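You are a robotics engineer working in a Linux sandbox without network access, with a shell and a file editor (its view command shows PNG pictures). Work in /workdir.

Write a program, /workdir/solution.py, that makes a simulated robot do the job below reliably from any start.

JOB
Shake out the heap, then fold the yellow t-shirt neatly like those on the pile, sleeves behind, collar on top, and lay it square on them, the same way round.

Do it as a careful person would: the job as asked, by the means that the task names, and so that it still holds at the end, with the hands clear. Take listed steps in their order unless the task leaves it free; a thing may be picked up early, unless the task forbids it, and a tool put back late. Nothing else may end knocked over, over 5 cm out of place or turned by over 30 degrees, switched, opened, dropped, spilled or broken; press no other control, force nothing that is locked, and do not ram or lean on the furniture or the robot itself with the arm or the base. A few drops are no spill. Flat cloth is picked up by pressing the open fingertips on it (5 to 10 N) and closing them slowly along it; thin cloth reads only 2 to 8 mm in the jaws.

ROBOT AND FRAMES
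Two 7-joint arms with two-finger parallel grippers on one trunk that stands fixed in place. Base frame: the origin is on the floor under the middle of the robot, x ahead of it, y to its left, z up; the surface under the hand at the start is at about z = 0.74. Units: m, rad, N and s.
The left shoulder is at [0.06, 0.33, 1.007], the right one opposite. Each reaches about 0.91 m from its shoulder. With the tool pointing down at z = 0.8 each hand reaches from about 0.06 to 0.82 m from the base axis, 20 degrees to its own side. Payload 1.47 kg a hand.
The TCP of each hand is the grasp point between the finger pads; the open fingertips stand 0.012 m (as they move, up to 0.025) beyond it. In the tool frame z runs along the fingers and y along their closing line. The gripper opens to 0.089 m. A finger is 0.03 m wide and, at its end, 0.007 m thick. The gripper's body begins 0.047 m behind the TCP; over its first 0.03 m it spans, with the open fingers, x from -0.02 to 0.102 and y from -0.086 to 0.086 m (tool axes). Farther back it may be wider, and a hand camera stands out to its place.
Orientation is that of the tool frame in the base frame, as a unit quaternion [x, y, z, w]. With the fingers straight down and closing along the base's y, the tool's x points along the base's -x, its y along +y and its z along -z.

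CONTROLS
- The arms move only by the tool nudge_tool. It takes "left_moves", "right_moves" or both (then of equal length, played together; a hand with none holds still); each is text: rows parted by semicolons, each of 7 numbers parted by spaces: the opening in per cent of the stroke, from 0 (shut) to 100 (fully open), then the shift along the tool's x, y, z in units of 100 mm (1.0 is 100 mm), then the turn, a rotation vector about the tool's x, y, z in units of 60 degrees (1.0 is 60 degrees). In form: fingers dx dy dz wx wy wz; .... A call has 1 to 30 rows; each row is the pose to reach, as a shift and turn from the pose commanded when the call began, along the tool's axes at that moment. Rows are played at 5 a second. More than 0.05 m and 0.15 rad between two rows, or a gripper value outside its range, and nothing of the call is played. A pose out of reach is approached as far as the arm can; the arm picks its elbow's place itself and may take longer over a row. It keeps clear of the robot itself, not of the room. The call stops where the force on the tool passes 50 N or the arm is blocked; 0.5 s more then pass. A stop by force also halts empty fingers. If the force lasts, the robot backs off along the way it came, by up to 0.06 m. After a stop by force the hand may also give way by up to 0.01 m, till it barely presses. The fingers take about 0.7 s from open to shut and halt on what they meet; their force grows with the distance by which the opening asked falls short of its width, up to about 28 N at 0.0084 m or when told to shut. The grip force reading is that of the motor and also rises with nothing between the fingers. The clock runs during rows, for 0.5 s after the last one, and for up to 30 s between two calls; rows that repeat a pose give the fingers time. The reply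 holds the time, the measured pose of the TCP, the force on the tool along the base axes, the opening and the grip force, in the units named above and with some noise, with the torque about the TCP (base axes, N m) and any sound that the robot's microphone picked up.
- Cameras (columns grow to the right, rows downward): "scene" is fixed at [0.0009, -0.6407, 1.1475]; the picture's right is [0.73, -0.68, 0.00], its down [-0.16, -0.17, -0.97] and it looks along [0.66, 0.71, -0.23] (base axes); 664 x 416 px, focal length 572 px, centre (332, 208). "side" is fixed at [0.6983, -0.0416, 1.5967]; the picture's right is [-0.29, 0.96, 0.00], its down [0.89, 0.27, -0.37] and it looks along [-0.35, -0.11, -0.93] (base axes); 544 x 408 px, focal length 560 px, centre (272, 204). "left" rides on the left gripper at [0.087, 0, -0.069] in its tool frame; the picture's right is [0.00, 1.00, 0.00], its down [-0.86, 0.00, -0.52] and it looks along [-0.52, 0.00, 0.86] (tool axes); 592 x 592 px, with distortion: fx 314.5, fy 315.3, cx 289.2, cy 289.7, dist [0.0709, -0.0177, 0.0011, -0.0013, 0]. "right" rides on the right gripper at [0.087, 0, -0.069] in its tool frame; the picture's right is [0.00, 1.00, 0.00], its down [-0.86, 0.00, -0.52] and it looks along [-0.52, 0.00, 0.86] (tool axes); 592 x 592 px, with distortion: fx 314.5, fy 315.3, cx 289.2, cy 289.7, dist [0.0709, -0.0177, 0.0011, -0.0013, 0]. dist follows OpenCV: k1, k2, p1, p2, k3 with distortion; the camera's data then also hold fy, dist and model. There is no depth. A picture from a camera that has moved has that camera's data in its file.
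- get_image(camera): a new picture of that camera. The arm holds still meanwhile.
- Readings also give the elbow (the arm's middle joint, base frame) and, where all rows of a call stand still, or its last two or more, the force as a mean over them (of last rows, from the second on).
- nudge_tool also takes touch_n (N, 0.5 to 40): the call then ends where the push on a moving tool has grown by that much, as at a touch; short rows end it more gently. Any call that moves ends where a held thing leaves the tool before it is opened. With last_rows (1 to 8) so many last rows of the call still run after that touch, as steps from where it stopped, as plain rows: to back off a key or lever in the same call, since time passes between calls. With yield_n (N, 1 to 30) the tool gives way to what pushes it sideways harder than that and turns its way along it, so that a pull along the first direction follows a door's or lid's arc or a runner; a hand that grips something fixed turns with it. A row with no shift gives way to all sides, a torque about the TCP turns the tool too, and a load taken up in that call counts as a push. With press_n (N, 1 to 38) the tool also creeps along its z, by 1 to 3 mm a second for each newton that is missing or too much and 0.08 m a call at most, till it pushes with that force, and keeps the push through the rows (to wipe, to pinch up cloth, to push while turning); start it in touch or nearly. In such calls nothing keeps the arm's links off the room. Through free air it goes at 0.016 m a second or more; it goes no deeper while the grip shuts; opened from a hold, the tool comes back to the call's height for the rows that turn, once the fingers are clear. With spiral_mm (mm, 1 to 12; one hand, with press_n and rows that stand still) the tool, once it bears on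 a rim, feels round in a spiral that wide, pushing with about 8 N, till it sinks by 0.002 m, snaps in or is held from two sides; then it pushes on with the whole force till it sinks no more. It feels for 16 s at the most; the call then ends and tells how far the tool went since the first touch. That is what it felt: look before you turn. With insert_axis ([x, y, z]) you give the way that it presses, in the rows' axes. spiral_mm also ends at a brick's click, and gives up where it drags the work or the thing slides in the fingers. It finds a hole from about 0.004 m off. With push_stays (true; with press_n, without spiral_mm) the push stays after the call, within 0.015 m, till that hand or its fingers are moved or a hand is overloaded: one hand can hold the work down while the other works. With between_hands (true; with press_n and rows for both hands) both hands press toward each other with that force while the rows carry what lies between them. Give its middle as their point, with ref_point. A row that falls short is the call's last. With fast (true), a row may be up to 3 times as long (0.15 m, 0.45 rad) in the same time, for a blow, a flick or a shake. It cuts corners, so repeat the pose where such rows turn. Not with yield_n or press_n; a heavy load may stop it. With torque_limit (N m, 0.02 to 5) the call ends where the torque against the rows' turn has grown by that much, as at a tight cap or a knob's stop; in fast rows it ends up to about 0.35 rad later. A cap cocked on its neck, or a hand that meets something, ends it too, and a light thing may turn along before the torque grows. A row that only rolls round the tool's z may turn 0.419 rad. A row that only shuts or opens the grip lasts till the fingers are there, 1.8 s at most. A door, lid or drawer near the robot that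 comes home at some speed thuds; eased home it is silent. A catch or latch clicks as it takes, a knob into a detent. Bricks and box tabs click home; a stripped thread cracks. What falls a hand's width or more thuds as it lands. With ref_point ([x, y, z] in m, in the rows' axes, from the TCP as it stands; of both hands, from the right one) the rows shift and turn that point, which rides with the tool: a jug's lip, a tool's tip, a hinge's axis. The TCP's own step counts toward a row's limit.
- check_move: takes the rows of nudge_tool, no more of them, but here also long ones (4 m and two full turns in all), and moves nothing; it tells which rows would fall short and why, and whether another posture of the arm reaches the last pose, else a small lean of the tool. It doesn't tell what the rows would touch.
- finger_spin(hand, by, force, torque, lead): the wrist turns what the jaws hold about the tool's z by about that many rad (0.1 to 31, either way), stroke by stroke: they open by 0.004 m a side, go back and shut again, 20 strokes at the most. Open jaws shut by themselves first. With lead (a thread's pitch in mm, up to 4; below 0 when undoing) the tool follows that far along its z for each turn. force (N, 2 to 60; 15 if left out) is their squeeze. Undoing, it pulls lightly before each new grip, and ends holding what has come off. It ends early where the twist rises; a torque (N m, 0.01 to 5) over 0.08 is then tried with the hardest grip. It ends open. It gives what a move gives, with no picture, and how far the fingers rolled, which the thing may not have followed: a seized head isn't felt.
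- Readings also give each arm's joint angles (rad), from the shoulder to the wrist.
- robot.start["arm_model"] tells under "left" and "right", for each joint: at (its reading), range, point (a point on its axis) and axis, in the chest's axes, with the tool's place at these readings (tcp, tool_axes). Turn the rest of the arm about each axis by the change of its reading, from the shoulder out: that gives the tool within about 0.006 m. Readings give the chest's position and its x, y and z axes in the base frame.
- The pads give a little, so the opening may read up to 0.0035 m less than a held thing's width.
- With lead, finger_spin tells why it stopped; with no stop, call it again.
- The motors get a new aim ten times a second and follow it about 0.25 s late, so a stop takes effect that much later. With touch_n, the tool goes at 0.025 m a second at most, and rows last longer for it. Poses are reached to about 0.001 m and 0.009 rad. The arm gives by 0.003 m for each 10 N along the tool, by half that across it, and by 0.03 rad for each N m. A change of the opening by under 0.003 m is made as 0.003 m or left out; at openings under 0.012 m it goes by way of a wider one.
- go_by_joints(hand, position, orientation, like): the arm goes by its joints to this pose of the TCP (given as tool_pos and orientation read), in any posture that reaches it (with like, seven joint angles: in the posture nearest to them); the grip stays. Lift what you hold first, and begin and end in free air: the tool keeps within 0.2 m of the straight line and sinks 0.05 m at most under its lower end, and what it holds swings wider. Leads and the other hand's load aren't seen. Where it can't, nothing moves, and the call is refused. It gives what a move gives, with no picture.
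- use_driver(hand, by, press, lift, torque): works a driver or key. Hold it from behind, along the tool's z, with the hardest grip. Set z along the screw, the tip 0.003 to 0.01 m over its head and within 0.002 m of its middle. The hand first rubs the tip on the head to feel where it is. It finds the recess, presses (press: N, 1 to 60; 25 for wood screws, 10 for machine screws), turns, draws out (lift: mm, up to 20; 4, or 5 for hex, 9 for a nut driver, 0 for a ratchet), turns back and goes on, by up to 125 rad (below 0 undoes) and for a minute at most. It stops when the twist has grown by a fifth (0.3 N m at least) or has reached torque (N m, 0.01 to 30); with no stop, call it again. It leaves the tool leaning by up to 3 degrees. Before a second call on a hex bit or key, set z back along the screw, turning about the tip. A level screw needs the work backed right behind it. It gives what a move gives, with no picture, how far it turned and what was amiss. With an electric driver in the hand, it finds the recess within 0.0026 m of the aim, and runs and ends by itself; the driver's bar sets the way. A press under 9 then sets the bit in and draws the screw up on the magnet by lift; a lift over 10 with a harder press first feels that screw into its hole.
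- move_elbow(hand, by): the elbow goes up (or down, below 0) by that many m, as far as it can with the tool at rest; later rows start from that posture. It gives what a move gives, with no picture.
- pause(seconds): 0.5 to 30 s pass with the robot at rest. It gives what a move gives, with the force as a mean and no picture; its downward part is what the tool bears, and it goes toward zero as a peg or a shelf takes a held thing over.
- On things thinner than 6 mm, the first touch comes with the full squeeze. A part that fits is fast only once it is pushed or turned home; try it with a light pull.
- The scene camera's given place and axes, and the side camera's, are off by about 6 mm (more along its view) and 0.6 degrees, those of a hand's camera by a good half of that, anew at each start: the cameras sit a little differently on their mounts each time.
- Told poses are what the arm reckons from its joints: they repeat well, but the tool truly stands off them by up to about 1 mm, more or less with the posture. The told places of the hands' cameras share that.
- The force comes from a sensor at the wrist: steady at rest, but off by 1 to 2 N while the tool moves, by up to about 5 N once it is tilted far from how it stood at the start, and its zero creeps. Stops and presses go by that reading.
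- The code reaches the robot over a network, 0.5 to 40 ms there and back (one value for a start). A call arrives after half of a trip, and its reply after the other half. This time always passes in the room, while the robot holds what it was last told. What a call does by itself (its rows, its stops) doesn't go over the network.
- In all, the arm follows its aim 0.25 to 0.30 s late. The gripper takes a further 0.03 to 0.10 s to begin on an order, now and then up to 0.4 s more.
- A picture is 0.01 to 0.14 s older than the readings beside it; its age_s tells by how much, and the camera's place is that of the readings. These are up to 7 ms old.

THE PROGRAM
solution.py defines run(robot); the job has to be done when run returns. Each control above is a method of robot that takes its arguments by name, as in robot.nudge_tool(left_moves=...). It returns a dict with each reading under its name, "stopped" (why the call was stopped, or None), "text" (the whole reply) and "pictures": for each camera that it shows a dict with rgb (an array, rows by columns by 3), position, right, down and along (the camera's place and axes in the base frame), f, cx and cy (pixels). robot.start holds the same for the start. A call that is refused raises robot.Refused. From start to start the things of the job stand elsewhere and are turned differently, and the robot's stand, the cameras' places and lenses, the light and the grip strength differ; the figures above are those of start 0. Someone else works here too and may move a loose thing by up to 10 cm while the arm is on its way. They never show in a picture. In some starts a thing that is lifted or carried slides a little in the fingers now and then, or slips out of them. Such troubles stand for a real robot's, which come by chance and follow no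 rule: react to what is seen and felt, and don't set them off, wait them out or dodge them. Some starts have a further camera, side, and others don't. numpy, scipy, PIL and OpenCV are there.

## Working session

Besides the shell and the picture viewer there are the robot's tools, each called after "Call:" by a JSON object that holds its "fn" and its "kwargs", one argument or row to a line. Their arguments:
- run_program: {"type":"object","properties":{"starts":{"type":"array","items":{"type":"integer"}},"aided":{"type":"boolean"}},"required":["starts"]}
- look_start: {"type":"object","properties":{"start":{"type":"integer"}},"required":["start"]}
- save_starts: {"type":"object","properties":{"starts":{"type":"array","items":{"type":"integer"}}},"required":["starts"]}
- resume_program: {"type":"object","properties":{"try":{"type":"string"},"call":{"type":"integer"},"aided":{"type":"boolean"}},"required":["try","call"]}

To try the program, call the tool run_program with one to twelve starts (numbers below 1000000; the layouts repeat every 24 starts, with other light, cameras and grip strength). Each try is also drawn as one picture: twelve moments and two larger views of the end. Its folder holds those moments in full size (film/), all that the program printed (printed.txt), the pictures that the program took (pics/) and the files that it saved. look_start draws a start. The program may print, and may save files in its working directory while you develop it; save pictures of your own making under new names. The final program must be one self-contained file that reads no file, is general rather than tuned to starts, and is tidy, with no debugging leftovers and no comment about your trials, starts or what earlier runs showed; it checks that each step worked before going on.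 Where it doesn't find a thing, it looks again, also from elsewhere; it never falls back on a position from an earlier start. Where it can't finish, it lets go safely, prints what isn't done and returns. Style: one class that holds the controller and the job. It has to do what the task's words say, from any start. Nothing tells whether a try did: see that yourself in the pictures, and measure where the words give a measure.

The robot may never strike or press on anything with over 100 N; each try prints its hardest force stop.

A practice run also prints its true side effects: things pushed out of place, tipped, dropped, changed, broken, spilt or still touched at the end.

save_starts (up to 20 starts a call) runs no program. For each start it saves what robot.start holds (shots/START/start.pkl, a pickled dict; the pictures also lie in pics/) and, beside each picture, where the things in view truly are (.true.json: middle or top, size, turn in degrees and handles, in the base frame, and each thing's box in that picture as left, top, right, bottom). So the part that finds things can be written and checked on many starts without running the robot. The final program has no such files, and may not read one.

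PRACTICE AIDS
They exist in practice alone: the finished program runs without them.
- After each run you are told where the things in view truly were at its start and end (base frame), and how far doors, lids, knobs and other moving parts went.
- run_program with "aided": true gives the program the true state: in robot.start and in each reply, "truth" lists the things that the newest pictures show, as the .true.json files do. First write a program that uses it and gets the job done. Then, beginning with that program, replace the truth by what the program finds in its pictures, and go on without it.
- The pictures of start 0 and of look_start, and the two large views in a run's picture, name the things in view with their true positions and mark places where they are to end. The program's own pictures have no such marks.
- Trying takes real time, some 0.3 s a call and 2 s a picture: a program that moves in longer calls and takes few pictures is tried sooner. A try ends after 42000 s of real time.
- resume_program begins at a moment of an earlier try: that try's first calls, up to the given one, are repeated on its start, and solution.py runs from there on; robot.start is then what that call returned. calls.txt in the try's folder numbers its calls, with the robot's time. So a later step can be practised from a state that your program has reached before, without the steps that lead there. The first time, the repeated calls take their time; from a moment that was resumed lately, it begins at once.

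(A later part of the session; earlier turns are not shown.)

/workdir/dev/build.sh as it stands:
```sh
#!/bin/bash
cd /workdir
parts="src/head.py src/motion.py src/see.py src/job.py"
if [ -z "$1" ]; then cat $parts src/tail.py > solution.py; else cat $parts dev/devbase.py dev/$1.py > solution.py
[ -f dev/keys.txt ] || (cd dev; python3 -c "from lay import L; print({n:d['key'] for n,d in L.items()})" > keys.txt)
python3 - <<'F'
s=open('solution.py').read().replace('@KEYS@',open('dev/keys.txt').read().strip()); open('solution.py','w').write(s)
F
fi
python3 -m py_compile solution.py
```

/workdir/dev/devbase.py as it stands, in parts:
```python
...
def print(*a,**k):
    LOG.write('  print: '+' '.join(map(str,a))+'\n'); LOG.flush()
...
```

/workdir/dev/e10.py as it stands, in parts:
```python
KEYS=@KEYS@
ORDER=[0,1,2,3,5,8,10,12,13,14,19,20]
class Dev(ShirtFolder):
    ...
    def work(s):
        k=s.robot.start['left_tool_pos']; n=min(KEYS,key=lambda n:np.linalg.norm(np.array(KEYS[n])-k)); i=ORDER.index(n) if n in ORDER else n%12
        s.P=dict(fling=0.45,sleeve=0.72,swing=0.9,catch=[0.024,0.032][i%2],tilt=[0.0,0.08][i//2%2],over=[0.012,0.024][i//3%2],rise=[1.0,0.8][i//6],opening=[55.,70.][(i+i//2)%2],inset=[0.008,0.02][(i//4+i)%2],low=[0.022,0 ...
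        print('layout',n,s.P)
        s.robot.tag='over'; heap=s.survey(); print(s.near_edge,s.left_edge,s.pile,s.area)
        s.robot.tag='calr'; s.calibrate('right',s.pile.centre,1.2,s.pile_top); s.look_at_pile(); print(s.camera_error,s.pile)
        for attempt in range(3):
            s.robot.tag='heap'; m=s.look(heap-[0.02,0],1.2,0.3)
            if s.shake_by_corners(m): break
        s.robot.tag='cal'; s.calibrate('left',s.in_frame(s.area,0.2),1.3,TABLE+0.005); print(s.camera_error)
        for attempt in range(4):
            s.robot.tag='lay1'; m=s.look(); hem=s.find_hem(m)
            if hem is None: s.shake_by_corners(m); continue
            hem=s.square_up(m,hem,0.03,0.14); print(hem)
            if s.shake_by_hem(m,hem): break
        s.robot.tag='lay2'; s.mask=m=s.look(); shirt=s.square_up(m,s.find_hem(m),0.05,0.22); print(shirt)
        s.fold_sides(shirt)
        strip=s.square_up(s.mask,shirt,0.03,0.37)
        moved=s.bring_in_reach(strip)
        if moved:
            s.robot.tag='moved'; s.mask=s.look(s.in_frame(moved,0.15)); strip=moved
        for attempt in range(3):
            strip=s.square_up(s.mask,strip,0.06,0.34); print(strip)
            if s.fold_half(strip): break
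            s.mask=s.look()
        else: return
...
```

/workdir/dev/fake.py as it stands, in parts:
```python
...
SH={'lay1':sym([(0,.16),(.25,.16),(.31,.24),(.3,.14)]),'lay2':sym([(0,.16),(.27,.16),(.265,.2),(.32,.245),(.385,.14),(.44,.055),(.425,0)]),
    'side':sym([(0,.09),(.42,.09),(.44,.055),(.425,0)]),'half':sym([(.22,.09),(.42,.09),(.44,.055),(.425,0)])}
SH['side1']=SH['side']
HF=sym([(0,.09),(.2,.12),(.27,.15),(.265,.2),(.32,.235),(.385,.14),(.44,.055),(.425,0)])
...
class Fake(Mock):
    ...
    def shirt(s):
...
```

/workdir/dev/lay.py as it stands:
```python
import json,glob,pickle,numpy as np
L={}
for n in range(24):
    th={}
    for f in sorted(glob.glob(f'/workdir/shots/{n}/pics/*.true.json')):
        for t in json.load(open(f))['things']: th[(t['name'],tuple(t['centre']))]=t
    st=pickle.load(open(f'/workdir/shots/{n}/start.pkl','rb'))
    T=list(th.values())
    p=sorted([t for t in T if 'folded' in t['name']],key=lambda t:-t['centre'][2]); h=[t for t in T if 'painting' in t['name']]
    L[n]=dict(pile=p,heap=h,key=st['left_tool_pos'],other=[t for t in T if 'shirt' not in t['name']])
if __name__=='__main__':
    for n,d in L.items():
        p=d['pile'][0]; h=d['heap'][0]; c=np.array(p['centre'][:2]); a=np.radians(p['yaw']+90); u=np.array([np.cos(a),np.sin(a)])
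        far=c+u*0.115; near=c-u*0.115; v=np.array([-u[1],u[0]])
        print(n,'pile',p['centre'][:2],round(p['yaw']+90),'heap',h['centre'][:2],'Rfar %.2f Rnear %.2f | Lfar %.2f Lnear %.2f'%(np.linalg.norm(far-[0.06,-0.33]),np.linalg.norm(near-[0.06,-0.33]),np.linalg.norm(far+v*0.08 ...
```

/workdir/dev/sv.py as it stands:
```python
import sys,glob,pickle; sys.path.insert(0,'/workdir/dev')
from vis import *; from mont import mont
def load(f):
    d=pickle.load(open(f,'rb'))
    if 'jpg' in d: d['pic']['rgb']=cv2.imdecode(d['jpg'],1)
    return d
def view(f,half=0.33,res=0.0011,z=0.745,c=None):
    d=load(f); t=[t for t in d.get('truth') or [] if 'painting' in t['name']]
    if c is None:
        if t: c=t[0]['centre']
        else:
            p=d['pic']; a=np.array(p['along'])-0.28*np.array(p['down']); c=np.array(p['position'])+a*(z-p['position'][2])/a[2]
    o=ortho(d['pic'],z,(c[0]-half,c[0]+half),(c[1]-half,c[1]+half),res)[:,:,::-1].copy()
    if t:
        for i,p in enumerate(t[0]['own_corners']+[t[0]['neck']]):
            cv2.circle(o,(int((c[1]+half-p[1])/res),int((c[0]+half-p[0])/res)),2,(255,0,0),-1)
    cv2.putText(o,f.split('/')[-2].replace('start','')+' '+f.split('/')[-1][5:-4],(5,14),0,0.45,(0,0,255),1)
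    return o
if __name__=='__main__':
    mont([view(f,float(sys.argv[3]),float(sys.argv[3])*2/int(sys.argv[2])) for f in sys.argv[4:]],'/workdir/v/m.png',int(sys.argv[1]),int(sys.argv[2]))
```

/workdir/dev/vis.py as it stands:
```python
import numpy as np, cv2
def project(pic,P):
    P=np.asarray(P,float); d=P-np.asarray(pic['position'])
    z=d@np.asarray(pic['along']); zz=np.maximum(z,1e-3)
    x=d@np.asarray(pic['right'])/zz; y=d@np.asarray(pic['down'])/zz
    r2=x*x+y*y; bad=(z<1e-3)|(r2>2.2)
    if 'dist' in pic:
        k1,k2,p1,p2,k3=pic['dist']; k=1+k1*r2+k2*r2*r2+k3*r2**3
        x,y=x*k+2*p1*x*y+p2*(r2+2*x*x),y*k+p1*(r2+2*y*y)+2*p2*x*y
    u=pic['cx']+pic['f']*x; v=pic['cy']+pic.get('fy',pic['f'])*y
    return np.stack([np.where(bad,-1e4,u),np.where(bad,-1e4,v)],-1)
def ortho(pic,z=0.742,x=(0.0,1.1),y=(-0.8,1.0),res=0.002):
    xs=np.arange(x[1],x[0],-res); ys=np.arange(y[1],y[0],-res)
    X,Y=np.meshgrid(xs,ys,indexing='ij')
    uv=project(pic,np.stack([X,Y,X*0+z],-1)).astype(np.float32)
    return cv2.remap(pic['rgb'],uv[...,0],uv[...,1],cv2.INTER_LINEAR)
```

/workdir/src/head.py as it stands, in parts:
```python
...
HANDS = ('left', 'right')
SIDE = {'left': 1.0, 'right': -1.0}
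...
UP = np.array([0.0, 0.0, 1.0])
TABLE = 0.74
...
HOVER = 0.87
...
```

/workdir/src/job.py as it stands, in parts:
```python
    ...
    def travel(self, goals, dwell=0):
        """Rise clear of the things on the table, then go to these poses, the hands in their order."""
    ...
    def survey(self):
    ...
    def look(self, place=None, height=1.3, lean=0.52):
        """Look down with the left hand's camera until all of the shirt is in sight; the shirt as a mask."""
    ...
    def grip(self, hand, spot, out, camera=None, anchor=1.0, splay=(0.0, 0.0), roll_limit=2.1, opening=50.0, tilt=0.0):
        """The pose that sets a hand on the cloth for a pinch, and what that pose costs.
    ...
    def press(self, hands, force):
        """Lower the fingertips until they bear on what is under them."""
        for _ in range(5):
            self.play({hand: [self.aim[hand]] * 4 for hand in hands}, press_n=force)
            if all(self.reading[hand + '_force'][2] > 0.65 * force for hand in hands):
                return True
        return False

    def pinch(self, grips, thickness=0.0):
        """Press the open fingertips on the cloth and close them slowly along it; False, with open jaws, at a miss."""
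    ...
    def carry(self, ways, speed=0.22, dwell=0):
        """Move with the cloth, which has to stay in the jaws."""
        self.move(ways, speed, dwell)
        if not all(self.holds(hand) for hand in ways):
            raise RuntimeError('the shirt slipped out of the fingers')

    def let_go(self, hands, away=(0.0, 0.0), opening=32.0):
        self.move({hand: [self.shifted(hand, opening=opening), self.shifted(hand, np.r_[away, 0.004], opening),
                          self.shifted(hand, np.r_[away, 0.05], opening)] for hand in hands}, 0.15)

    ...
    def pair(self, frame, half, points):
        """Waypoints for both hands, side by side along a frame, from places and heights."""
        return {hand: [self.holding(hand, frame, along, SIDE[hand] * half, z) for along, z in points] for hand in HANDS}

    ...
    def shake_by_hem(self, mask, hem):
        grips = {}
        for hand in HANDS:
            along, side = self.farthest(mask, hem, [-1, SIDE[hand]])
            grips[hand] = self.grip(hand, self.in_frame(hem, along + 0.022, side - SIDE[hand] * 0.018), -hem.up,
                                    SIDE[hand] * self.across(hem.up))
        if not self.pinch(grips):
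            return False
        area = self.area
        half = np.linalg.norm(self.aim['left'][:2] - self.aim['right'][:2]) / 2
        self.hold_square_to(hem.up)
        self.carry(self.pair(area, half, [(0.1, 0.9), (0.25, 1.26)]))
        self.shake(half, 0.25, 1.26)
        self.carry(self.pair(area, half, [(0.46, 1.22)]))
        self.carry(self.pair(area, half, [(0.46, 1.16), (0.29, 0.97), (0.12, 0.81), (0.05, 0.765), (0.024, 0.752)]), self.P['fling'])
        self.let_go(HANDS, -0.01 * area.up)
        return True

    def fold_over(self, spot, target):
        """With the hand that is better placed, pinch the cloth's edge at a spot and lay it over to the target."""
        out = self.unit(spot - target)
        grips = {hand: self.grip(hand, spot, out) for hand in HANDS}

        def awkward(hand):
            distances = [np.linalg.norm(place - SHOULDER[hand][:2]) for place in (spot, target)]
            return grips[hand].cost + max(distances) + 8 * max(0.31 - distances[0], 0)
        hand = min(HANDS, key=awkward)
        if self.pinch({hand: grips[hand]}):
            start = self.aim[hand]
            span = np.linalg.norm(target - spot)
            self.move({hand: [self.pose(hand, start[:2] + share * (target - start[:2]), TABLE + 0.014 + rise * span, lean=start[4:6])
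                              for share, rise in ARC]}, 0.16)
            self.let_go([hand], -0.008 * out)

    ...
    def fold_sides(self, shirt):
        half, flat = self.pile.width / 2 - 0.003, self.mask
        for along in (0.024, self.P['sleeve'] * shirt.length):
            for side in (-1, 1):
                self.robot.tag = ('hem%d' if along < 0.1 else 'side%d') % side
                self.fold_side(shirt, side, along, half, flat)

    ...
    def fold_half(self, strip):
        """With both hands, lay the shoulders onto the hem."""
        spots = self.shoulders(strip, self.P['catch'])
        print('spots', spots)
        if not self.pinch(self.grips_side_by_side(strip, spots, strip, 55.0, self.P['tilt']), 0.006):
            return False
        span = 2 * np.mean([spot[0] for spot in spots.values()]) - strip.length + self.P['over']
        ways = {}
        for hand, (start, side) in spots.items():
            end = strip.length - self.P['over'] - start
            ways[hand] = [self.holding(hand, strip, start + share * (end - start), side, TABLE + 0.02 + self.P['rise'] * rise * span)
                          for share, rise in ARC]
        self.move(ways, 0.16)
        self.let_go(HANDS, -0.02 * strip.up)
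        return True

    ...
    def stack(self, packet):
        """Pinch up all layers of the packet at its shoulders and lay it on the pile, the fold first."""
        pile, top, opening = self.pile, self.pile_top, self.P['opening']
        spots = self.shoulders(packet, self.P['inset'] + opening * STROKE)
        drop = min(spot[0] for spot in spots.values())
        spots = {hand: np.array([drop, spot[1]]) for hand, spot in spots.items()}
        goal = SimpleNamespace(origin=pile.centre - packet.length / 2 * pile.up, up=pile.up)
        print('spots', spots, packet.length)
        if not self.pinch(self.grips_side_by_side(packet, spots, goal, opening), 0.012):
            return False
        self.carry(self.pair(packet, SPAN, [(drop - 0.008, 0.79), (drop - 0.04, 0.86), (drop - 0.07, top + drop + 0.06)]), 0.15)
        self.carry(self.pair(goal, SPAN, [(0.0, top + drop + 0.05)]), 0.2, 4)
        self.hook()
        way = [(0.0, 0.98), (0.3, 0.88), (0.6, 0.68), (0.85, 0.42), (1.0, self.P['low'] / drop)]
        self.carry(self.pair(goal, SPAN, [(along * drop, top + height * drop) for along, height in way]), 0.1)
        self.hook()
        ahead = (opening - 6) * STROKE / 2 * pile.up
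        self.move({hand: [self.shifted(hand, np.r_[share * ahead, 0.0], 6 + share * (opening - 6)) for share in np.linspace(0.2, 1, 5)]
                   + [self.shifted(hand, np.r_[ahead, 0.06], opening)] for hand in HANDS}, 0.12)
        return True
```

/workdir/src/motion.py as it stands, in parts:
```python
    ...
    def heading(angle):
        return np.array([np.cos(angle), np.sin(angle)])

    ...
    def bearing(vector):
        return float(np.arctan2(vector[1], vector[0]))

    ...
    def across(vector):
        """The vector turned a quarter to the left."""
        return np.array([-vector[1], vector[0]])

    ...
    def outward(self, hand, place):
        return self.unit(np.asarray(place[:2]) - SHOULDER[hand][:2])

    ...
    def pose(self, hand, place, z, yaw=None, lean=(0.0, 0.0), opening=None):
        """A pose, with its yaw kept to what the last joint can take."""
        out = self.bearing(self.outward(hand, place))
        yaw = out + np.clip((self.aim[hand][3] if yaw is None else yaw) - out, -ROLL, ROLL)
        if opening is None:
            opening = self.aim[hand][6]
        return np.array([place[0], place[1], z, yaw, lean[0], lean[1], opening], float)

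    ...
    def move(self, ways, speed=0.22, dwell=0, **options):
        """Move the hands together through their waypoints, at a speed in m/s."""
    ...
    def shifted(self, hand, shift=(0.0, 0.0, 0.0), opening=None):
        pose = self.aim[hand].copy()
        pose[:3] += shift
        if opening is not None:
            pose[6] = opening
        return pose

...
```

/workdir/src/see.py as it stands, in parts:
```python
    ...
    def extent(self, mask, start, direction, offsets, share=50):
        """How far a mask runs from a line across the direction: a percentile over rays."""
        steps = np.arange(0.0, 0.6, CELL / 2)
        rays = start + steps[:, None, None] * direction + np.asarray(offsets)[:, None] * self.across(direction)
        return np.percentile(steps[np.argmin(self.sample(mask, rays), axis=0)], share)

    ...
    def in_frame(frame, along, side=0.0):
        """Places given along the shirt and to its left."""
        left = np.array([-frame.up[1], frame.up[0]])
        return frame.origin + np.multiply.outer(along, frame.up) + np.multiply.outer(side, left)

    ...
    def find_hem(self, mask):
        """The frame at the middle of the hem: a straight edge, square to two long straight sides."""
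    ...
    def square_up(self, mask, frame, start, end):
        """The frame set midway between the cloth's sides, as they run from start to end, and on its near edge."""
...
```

View /workdir/v/m.png

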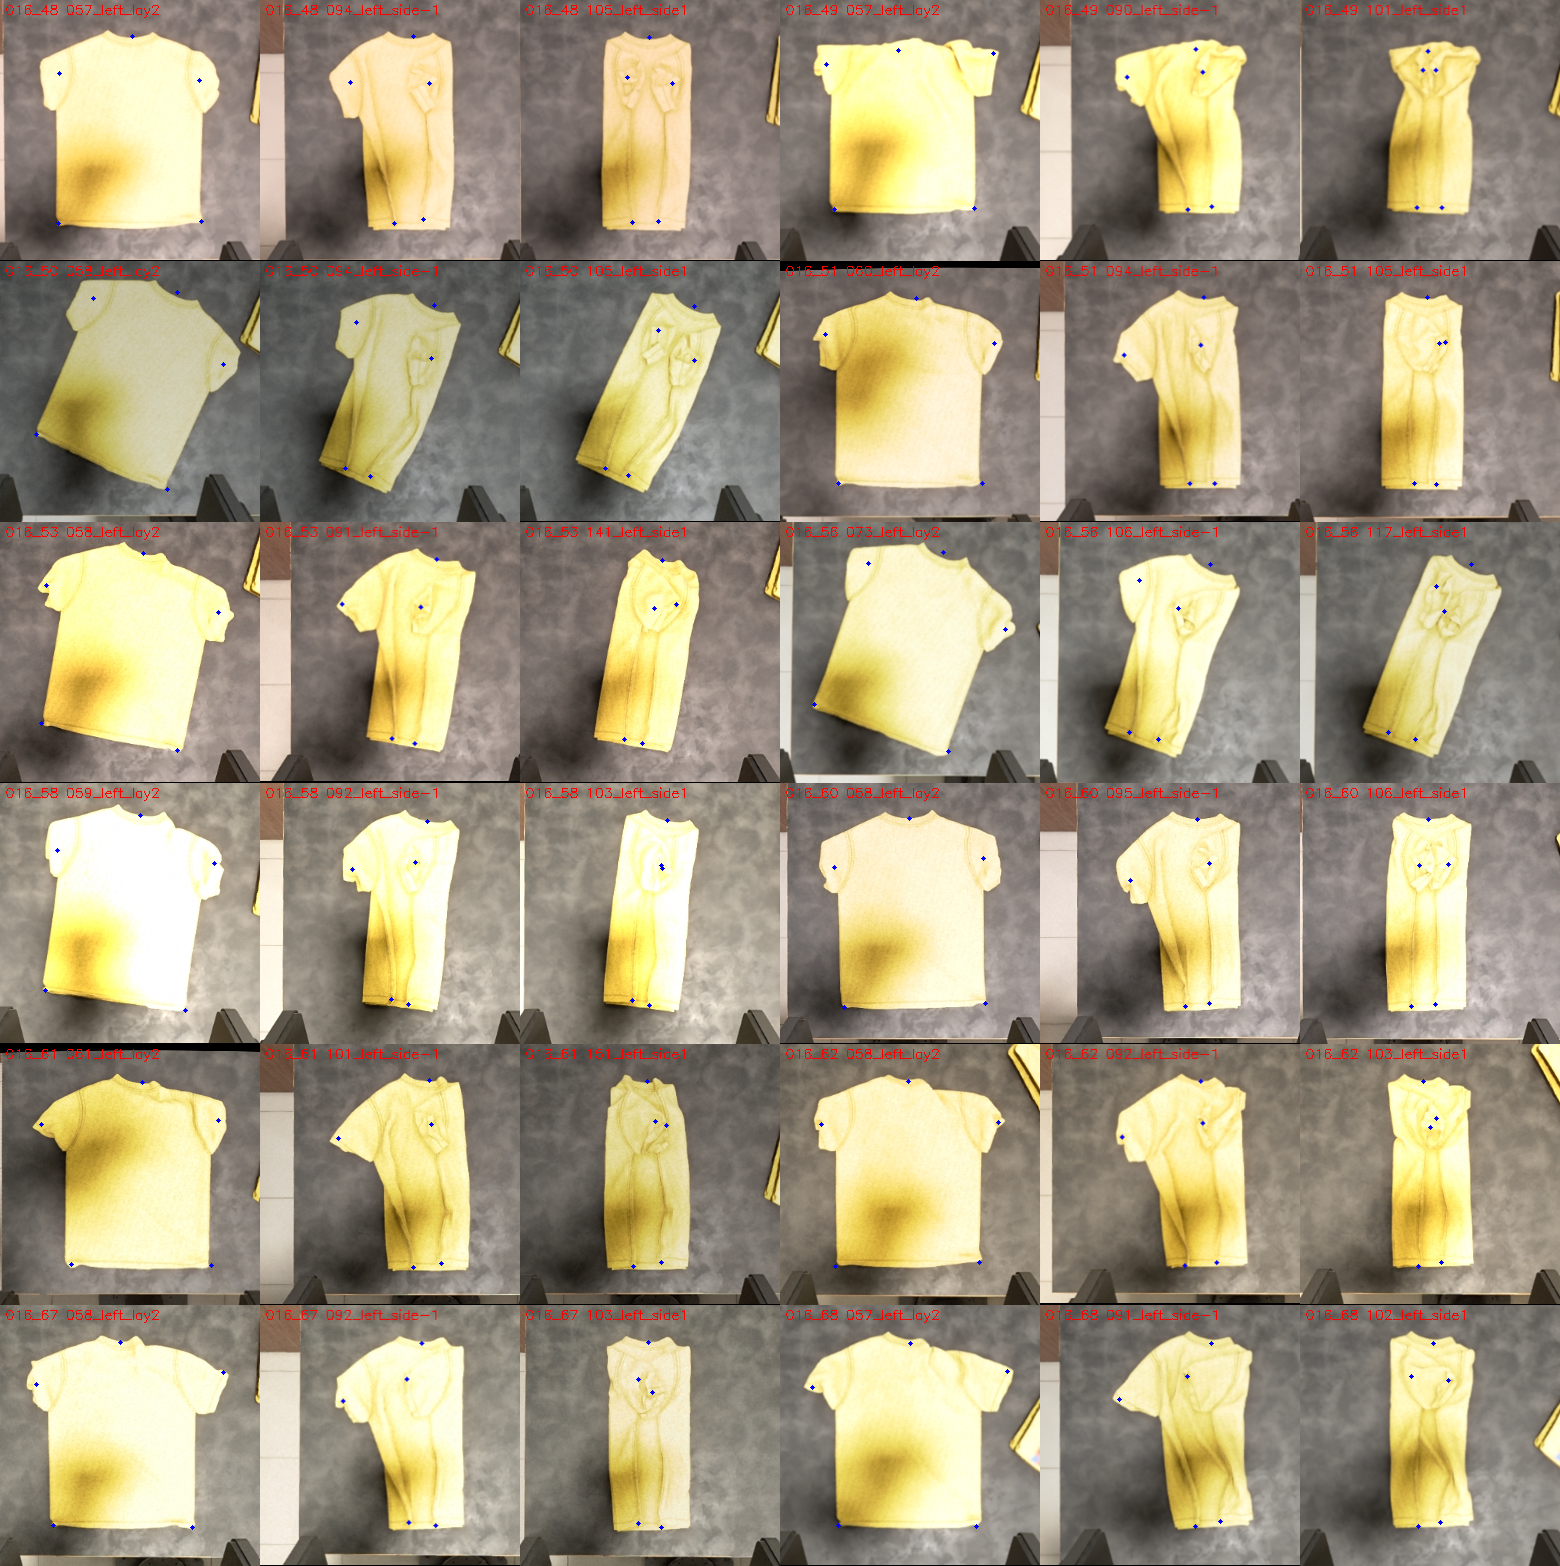

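```bash
cd /workdir; cat > dev/z1.py <<'E'
import sys,glob; sys.path.insert(0,'/workdir/dev')
from sv import *
run=sys.argv[1]; tags=sys.argv[2].split(','); ims=[]
for n in sys.argv[3:]:
    row=[]
    for t in tags:
        f=sorted(glob.glob(f'/workdir/runs/{run}_start{n}/shot*left_{t}.pkl'))[-1]; q=load(f)
        tr=[t for t in q['truth'] if 'painting' in t['name']][0]; P=np.array(tr['own_corners']); c=(P[2,:2]+P[3,:2])/2
        o=view(f,0.29,0.58/700,0.745,c)[180:520]
        g=cv2.cvtColor(o,cv2.COLOR_BGR2LAB); g[...,0]=cv2.createCLAHE(4,(6,3)).apply(g[...,0]); o=cv2.cvtColor(g,cv2.COLOR_LAB2BGR)
        cv2.putText(o,n+' '+t,(5,14),0,0.5,(0,0,255),1); row.append(o)
    ims.append(np.hstack(row))
cv2.imwrite('/workdir/v/m.png',np.vstack(ims))
E
python3 dev/z1.py 016 lay1,lay2 48 49 62 68
```

```text
(no output)
```

View /workdir/v/m.png

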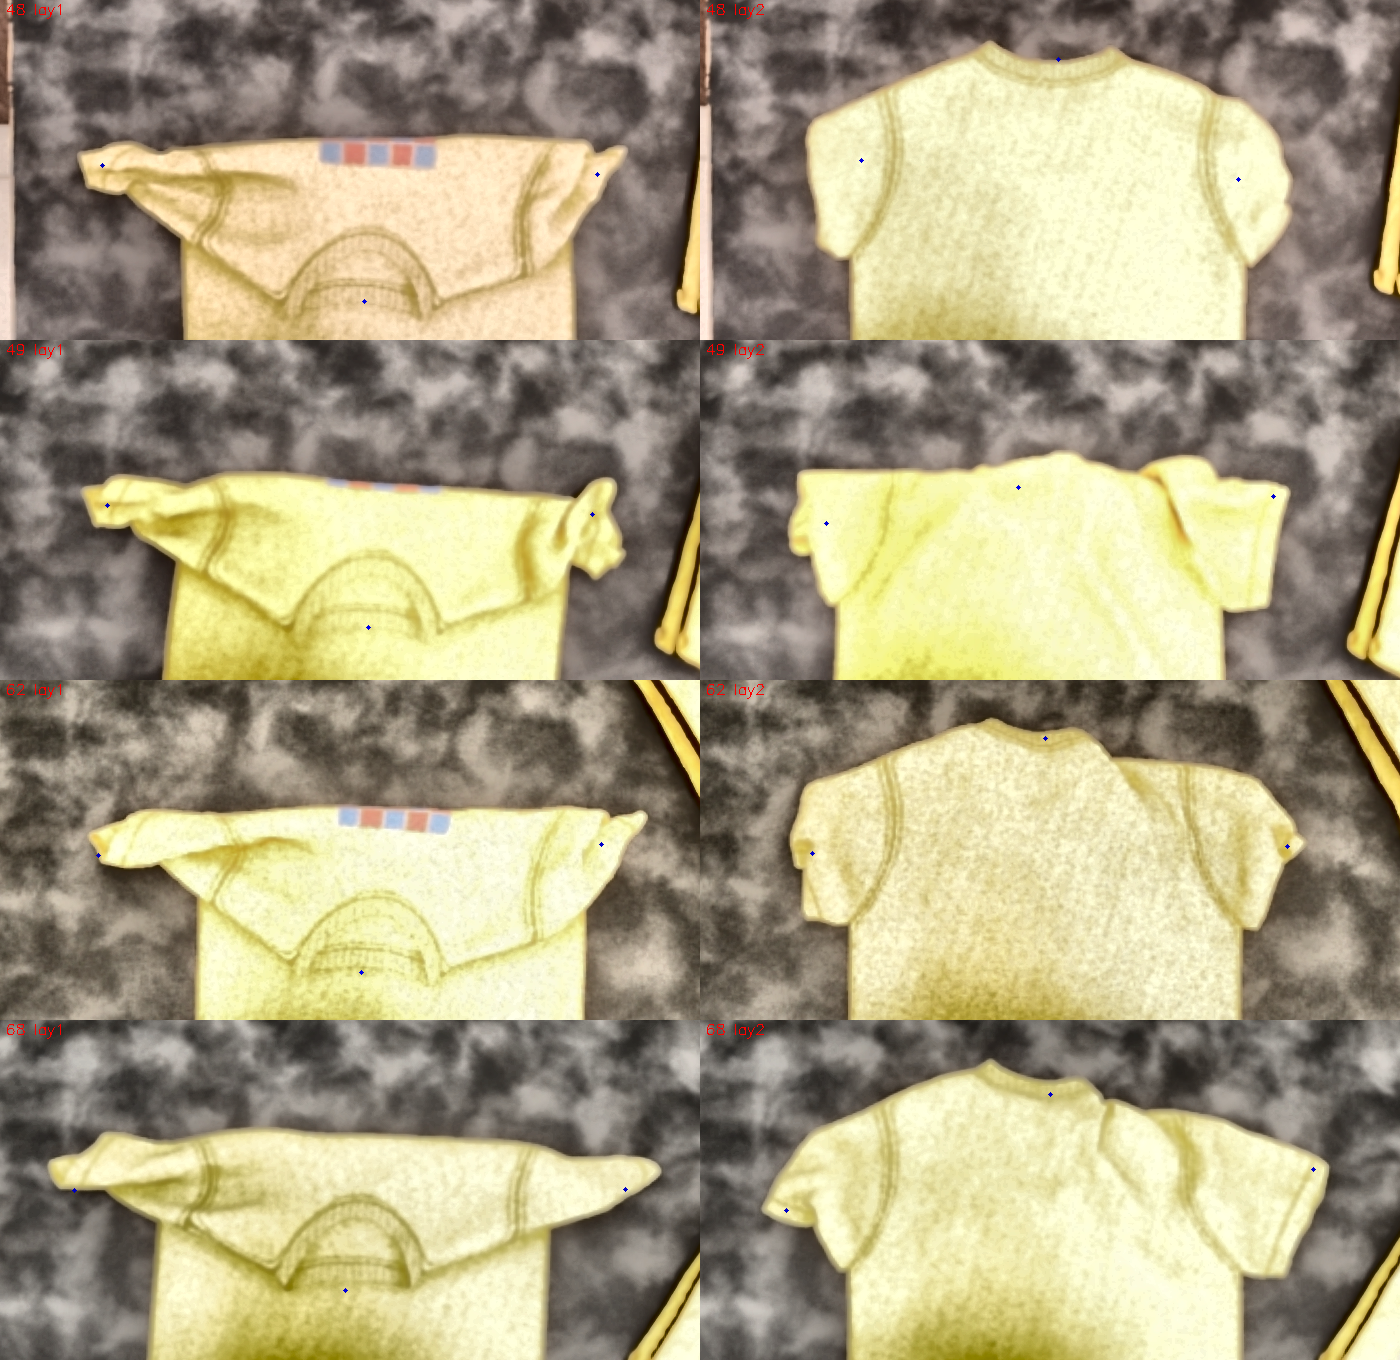

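```bash
cd /workdir; python3 - <<'E'
s=open('src/job.py').read()
s=s.replace('''        self.carry(self.pair(area, half, [(0.46, 1.22)]))
        self.carry(self.pair(area, half, [(0.46, 1.16), (0.29, 0.97), (0.12, 0.81), (0.05, 0.765), (0.024, 0.752)]), self.P['fling'])
''','''        first, way, speed = self.P['lay']
        self.carry(self.pair(area, half, [first]))
        self.carry(self.pair(area, half, way + [(0.12, 0.81), (0.05, 0.765), (0.024, 0.752)]), speed)
''')
s=s.replace('''    def fold_over(''','''    def smooth_shoulders(self, shirt):
        """Draw the sleeves apart under the fingertips, so that the shoulders lie without a pleat."""
        spots = {}
        for hand in HANDS:
            base = self.in_frame(shirt, 0.31, SIDE[hand] * 0.155)
            spots[hand] = np.array([0.31 + self.extent(self.mask, base, shirt.up, [-0.01, 0.0, 0.01]) - 0.028, SIDE[hand] * 0.16])

        def poses(pull, z):
            return {hand: self.pose(hand, self.in_frame(shirt, along - 0.2 * pull, side + SIDE[hand] * pull), z,
                                    self.bearing(self.outward(hand, self.in_frame(shirt, along, side))), opening=16.0)
                    for hand, (along, side) in spots.items()}
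        self.travel(poses(0.0, HOVER))
        self.move(poses(0.0, TABLE + 0.012))
        self.press(HANDS, 4)
        pull = self.P['pull']
        self.move({hand: self.shifted(hand, np.r_[pull * (SIDE[hand] * self.across(shirt.up) - 0.2 * shirt.up), 0.0]) for hand in HANDS},
                  0.03, press_n=4)
        self.move({hand: [self.shifted(hand, UP * 0.006), self.shifted(hand, UP * 0.05)] for hand in HANDS}, 0.1)

    def lift_shoulders(self, shirt):
        grips = {}
        for hand in HANDS:
            base = self.in_frame(shirt, 0.31, SIDE[hand] * 0.14)
            spot = base + (self.extent(self.mask, base, shirt.up, [-0.01, 0.0, 0.01]) - 0.03) * shirt.up
            grips[hand] = self.grip(hand, spot, self.heading(self.bearing(shirt.up) + SIDE[hand] * 0.3))
        if max(grip.cost for grip in grips.values()) > 2.5 or not self.pinch(grips):
            return False
        left = self.across(shirt.up)
        pull = self.P['pull']
        self.move({hand: [self.shifted(hand, np.r_[along * shirt.up + SIDE[hand] * out * left, z]) for along, out, z in
                          ((-0.008, 0.003, 0.04), (-0.03, pull, 0.1), (-0.008, pull, 0.04), (0.0, pull / 2, 0.008))] for hand in HANDS}, 0.12)
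        self.let_go(HANDS, 0.018 * shirt.up)
        return True

    def fold_over(''')
s=s.replace("self.let_go(HANDS, -0.02 * strip.up)","self.let_go(HANDS, -self.P['sweep'] * strip.up)")
s=s.replace("goal = SimpleNamespace(origin=pile.centre - packet.length / 2 * pile.up, up=pile.up)","goal = SimpleNamespace(origin=pile.centre + (self.P['ahead'] - packet.length / 2) * pile.up, up=pile.up)")
s=s.replace("[(0.0, top + drop + 0.05)]), 0.2, 4)","[(0.0, top + drop + 0.05)]), 0.2, 2)")
open('src/job.py','w').write(s)
e=open('dev/e10.py').read()
a=e.index("        k=s.robot.start"); b=e.index("        s.robot.tag='over'")
e=e[:a]+'''        s.robot.tag='over'; heap=s.survey(); print(s.near_edge,s.left_edge,s.pile,s.area)
        n=min(KEYS,key=lambda n:np.linalg.norm(np.array(KEYS[n])-s.pile.centre)); i=ORDER.index(n) if n in ORDER else n%12
        LAY=[((0.46,1.22),[(0.46,1.16),(0.29,0.97)],0.45),((0.5,1.21),[(0.42,1.14),(0.28,0.98)],0.45),((0.51,1.2),[(0.42,1.14),(0.28,0.98)],0.2)]
        s.P=dict(lay=LAY[i%3],sleeve=0.72,swing=0.9,catch=[0.032,0.037][i%2],tilt=0.04,over=0.037,sweep=[0.02,0.032][i//2%2],rise=0.9,opening=[70.,80.][(i+i//2)%2],inset=[0.01,0.018][(i//4+i)%2],low=[0.022,0.014][i//2%2],far=0.05,ahead=0.024,pull=[0.012,0.02][i//2%2])
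        print('layout',n,i,s.P)
'''+e[e.index("        s.robot.tag='calr'"):]
e=e.replace("""        s.fold_sides(shirt)
""","""        s.P['lay']=LAY[(i+1)%3]
        if s.shake_by_hem(m,shirt):
            s.robot.tag='lay3'; s.mask=m=s.look(); shirt=s.square_up(m,s.find_hem(m),0.05,0.22); print(shirt)
        if i%2==0 or not s.lift_shoulders(shirt): print('smooth'); s.smooth_shoulders(shirt)
        s.robot.tag='lay4'; s.mask=m=s.look(); shirt=s.square_up(m,s.find_hem(m),0.05,0.22); print(shirt)
        s.fold_sides(shirt)
""")
open('dev/e11.py','w').write(e)
f=open('dev/fake.py').read()
f=f.replace("SH['side1']=SH['side']","SH['side1']=SH['side']; SH['lay3']=SH['lay4']=SH['lay2']")
open('dev/fake.py','w').write(f)
E
cd dev; python3 - <<'E'
from lay import L
P={14:(.762,-.161),22:(.70,-.30)}
open('keys.txt','w').write(str({n:[round(float(v),3) for v in (P[n] if n in P else d['pile'][0]['centre'][:2])] for n,d in L.items()}))
E
cat keys.txt; cd ..; bash dev/build.sh e11; cd dev; OMP_NUM_THREADS=1 timeout 560 python3 fake.py 0 1 2 3 8 10 12 19 2>&1 | cut -c1-200; grep -h "layout" /tmp/mock/{0,1,2,3,8,10,12,19}/log.txt | cut -c1-30;  grep -E "pic left|>>" /workdir/runs/016_start56/log.txt | cut -c1-150 | head -14
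```

```text
{0: [0.646, -0.321], 1: [0.613, -0.133], 2: [0.654, 0.011], 3: [0.655, -0.157], 4: [0.505, -0.189], 5: [0.713, -0.182], 6: [0.713, -0.176], 7: [0.655, -0.275], 8: [0.538, 0.064], 9: [0.559, -0.308], 10: [0.602, 0.001], 11: [0.59, -0.236], 12: [0.642, -0.446], 13: [0.592, -0.341], 14: [0.762, -0.161], 15: [0.656, -0.321], 16: [0.58, -0.237], 17: [0.621, -0.286], 18: [0.692, -0.215], 19: [0.742, -0.193], 20: [0.544, -0.257], 21: [0.612, -0.27], 22: [0.7, -0.3], 23: [0.58, -0.322]}0 t=285 calls=155 clear=0.059 [] area (array([0.33, 0.06]), 0)
1 t=281 calls=152 clear=0.025 [] area (array([0.31, 0.24]), 0)
2 t=282 calls=153 clear=0.027 [] area (array([0.32, 0.46]), -23)
3 t=291 calls=161 clear=0.023 [] area (array([0.33, 0.23]), 0)
  print: drag namespace(origin=array([0.55450445, 0.23232281]), up=array([0.99999682, 0.00252077])) namespace(origin=array([0.55450445, 0.23232281]), up=array([ 0.95607839, -0.29311109])) 0.0547539298
8 t=294 calls=161 clear=0.013 [156] area (array([0.35, 0.54]), -20)
  print: drag namespace(origin=array([0.55587481, 0.46887086]), up=array([ 0.93944491, -0.34269996])) namespace(origin=array([0.53587481, 0.40887086]), up=array([ 0.85263459, -0.52250767])) 0.14414128
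10 t=288 calls=160 clear=0.027 [] area (array([0.32, 0.45]), -11)
  print: drag namespace(origin=array([0.5369386 , 0.40459398]), up=array([ 0.97983178, -0.19982415])) namespace(origin=array([0.5069386 , 0.35459398]), up=array([ 0.87701698, -0.48045939])) 0.11486072
12 t=297 calls=158 clear=0.027 [] area (array([ 0.33, -0.05]), 0)
19 t=279 calls=151 clear=0.027 [] area (array([0.32, 0.2 ]), 0)
  print: layout 0 0 {'lay': ((
  print: layout 1 1 {'lay': ((
  print: layout 2 2 {'lay': ((
  print: layout 3 3 {'lay': ((
  print: layout 8 5 {'lay': ((
  print: layout 10 6 {'lay': (
  print: layout 12 7 {'lay': (
  print: layout 19 10 {'lay': 
[4 8.3|23]   pic left over [0.643 0.376 0.741 0.572 0.357 0.741 0.502 0.450 0.741 0.631 0.291 0.741] [0.479 0.370 0.745] 0.2 0.851 [0.461 0.388 0.650 
[19 30.1|86]   pic left heap [0.643 0.376 0.741 0.572 0.357 0.741 0.502 0.450 0.741 0.631 0.291 0.741] [0.479 0.370 0.745] 0.2 0.851 [0.461 0.388 0.65
[33 64.8|1070]   pic left heap [0.643 0.377 0.741 0.573 0.357 0.741 0.507 0.456 0.749 0.644 0.299 0.741] [0.480 0.366 0.746] 0.2 0.848 [0.460 0.385 0.
[42 92.1|1873]   >> stopped in row 5 (left hand): the force on the tool changed by as much as was asked; the commanded pose now lies on the row's line
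[50 107.6|2157]   pic left cal [0.354 0.390 0.743 0.487 0.658 0.742 0.737 0.628 0.750 0.589 0.244 0.745] [0.568 0.450 0.747] 0.66 0.776 [0.354 0.390 0
[53 112.8|2167]   pic left cal [0.354 0.390 0.743 0.487 0.658 0.742 0.737 0.628 0.750 0.589 0.244 0.745] [0.568 0.450 0.747] 0.66 0.776 [0.354 0.390 0
[56 117.5|2179]   pic left lay1 [0.354 0.390 0.743 0.487 0.658 0.742 0.737 0.628 0.750 0.589 0.244 0.745] [0.568 0.450 0.747] 0.66 0.776 [0.354 0.390 
[73 155.1|2760]   pic left lay2 [0.303 0.388 0.742 0.409 0.686 0.742 0.724 0.566 0.746 0.577 0.260 0.750] [0.749 0.398 0.742] 0.91 0.772 [0.303 0.388 
[84 171.0|2913]   pic left hem-1 [0.348 0.512 0.758 0.408 0.686 0.742 0.724 0.566 0.746 0.547 0.281 0.753] [0.738 0.394 0.742] 0.82 0.772 [0.320 0.469
[95 186.6|3106]   pic left hem1 [0.348 0.512 0.758 0.366 0.578 0.753 0.706 0.555 0.746 0.547 0.281 0.753] [0.738 0.394 0.742] 0.7 0.772 [0.326 0.459 0
[106 206.9|3374]   pic left side-1 [0.351 0.514 0.758 0.366 0.578 0.753 0.706 0.555 0.746 0.642 0.469 0.749] [0.741 0.397 0.742] 0.58 0.775 [0.319 0.4
[117 227.8|3643]   pic left side1 [0.352 0.514 0.758 0.366 0.573 0.753 0.692 0.466 0.751 0.637 0.449 0.747] [0.741 0.389 0.742] 0.51 0.779 [0.319 0.46
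[129 247.2|3849]   pic left moved [0.343 0.453 0.758 0.370 0.508 0.753 0.663 0.377 0.751 0.608 0.357 0.747] [0.715 0.302 0.742] 0.51 0.779 [0.306 0.40
[144 276.9|4170]   pic left half [0.325 0.467 0.752 0.352 0.517 0.752 0.472 0.475 0.755 0.437 0.439 0.768] [0.344 0.483 0.752] 0.27 0.786 [0.289 0.411
```

```bash
cd /workdir; sed -n '/^\[19 /,/^\[34 /p' runs/016_start56/log.txt | cut -c1-260
```

```text
[19 30.1|86]   pic left heap [0.643 0.376 0.741 0.572 0.357 0.741 0.502 0.450 0.741 0.631 0.291 0.741] [0.479 0.370 0.745] 0.2 0.851 [0.461 0.388 0.650 0.272 0.672 0.324 0.501 0.469]
[20 34.6|98]   . go_by 1 {'hand': 'left', 'like': '[-0.276 0.300 0.000 1.800 0.000 1.100 1.925]'} L[0.497 0.454 0.894] F[0.1, 0.2, 0.2] g0.0888/0 q(-0.3 0.0 0.0 2.2 0.0 0.9 1.9)
[21 37.2|106]   . go_by 1 {'hand': 'right', 'like': '[0.785 0.300 0.000 1.800 0.000 1.100 -0.217]'} R[0.618 0.272 0.899] F[0.0, 0.7, 0.6] g0.0888/0 q(0.7 1.0 0.2 1.0 -0.0 0.5 -0.2)
[22 38.5|109]   . nudge 1 {'fast': True} L[0.497 0.454 0.894] F[0.2, 0.1, -0.2] g0.0446/0 q(-0.3 0.0 0.0 2.2 -0.0 0.9 1.9) R[0.617 0.271 0.897] F[-0.2, 0.8, 0.0] g0.0446/0 q(0.7 1.0 0.2 1.0 -0.0 0.5 -0.2)
[23 40.5|150]   . nudge 3  L[0.498 0.453 0.776] F[0.4, -0.1, -0.1] g0.0446/0 q(-0.3 0.3 -0.0 2.3 0.0 0.6 1.9) R[0.618 0.272 0.780] F[0.2, 0.6, -0.2] g0.0446/0 q(0.7 1.2 0.2 1.0 -0.0 0.3 -0.3)
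[24 41.8|216]   . nudge 4 {'press_n': 7} L[0.499 0.453 0.766] F[-0.7, 0.1, 5.1] g0.0449/1 q(-0.3 0.3 -0.0 2.3 0.0 0.5 1.9) R[0.623 0.278 0.772] F[-0.5, -0.5, 2.5] g0.0446/0 q(0.7 1.3 0.2 0.9 -0.0 0.4 -0.3)
[25 43.2|295]   . nudge 4 {'press_n': 7} L[0.499 0.453 0.766] F[-0.9, -0.1, 7.3] g0.0452/1 q(-0.3 0.3 -0.0 2.3 0.0 0.5 1.9) R[0.625 0.281 0.772] F[-1.0, -1.1, 4.5] g0.0449/1 q(0.7 1.3 0.2 0.9 -0.0 0.4 -0.3)
[26 44.6|366]   . nudge 4 {'press_n': 7} L[0.499 0.453 0.766] F[-0.7, -0.1, 7.2] g0.0452/2 q(-0.3 0.3 -0.0 2.3 0.0 0.5 1.9) R[0.625 0.283 0.771] F[-1.2, -1.5, 6.5] g0.0449/1 q(0.7 1.3 0.2 0.8 -0.0 0.4 -0.3)
[27 53.5|869]   . nudge 10 {'press_n': 7} L[0.499 0.452 0.767] F[-1.1, -0.5, 7.0] g0.0063/6 q(-0.3 0.3 -0.0 2.3 0.0 0.5 1.9) R[0.626 0.286 0.772] F[-2.5, 0.5, 7.7] g0.0000/16 q(0.7 1.3 0.2 0.8 -0.0 0.4 -0.3)
[28 57.1|1045]   . nudge 4  L[0.498 0.453 0.812] F[0.1, 0.0, -0.4] g0.0287/0 q(-0.3 0.2 -0.0 2.3 0.0 0.7 1.9) R[0.626 0.283 0.811] F[0.1, 0.3, -0.2] g0.0281/0 q(0.7 1.2 0.2 0.9 -0.0 0.4 -0.2)
[29 57.9|1050]   . nudge 1 {'fast': True} L[0.498 0.453 0.889] F[0.3, 0.2, -1.0] g0.0287/0 q(-0.2 0.0 -0.0 2.2 0.0 0.9 1.9) R[0.625 0.284 0.874] F[-0.2, -0.3, -3.1] g0.0281/0 q(0.7 1.1 0.2 0.9 -0.0 0.6 -0.2)
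[30 60.5|1058]   . go_by 1 {'hand': 'right', 'like': '[-0.100 0.300 0.000 1.800 0.000 1.100 0.300]'} R[0.359 -0.360 1.104] F[0.4, 0.2, -0.4] g0.0281/0 q(-0.1 -0.6 -0.0 2.2 -0.0 1.6 0.3)
[31 63.6|1066]   . go_by 1 {'hand': 'left', 'like': '[-0.110 0.300 0.000 1.800 0.000 1.100 -0.110]'} L[0.478 0.368 1.109] F[0.6, 0.0, 0.2] g0.0287/0 q(-0.1 -0.4 -0.0 2.2 0.0 1.1 -0.1)
[32 64.8|1069]   . nudge 3 {'fast': True} L[0.476 0.368 1.108] F[0.8, 0.0, 0.4] g0.0884/0 q(-0.1 -0.4 -0.0 2.2 0.0 1.1 -0.1) R[0.360 -0.359 1.104] F[0.4, 0.1, 0.0] g0.0888/0 q(-0.1 -0.6 -0.0 2.2 -0.0 1.6 0.3)
[33 64.8|1070]   pic left heap [0.643 0.377 0.741 0.573 0.357 0.741 0.507 0.456 0.749 0.644 0.299 0.741] [0.480 0.366 0.746] 0.2 0.848 [0.460 0.385 0.654 0.278 0.683 0.336 0.503 0.469]
[34 69.5|1086]   . go_by 1 {'hand': 'left', 'like': '[-0.276 0.300 0.000 1.800 0.000 1.100 1.964]'} L[0.498 0.454 0.894] F[0.4, 0.2, -0.5] g0.0884/0 q(-0.3 0.0 0.0 2.2 0.0 0.9 2.0)
```

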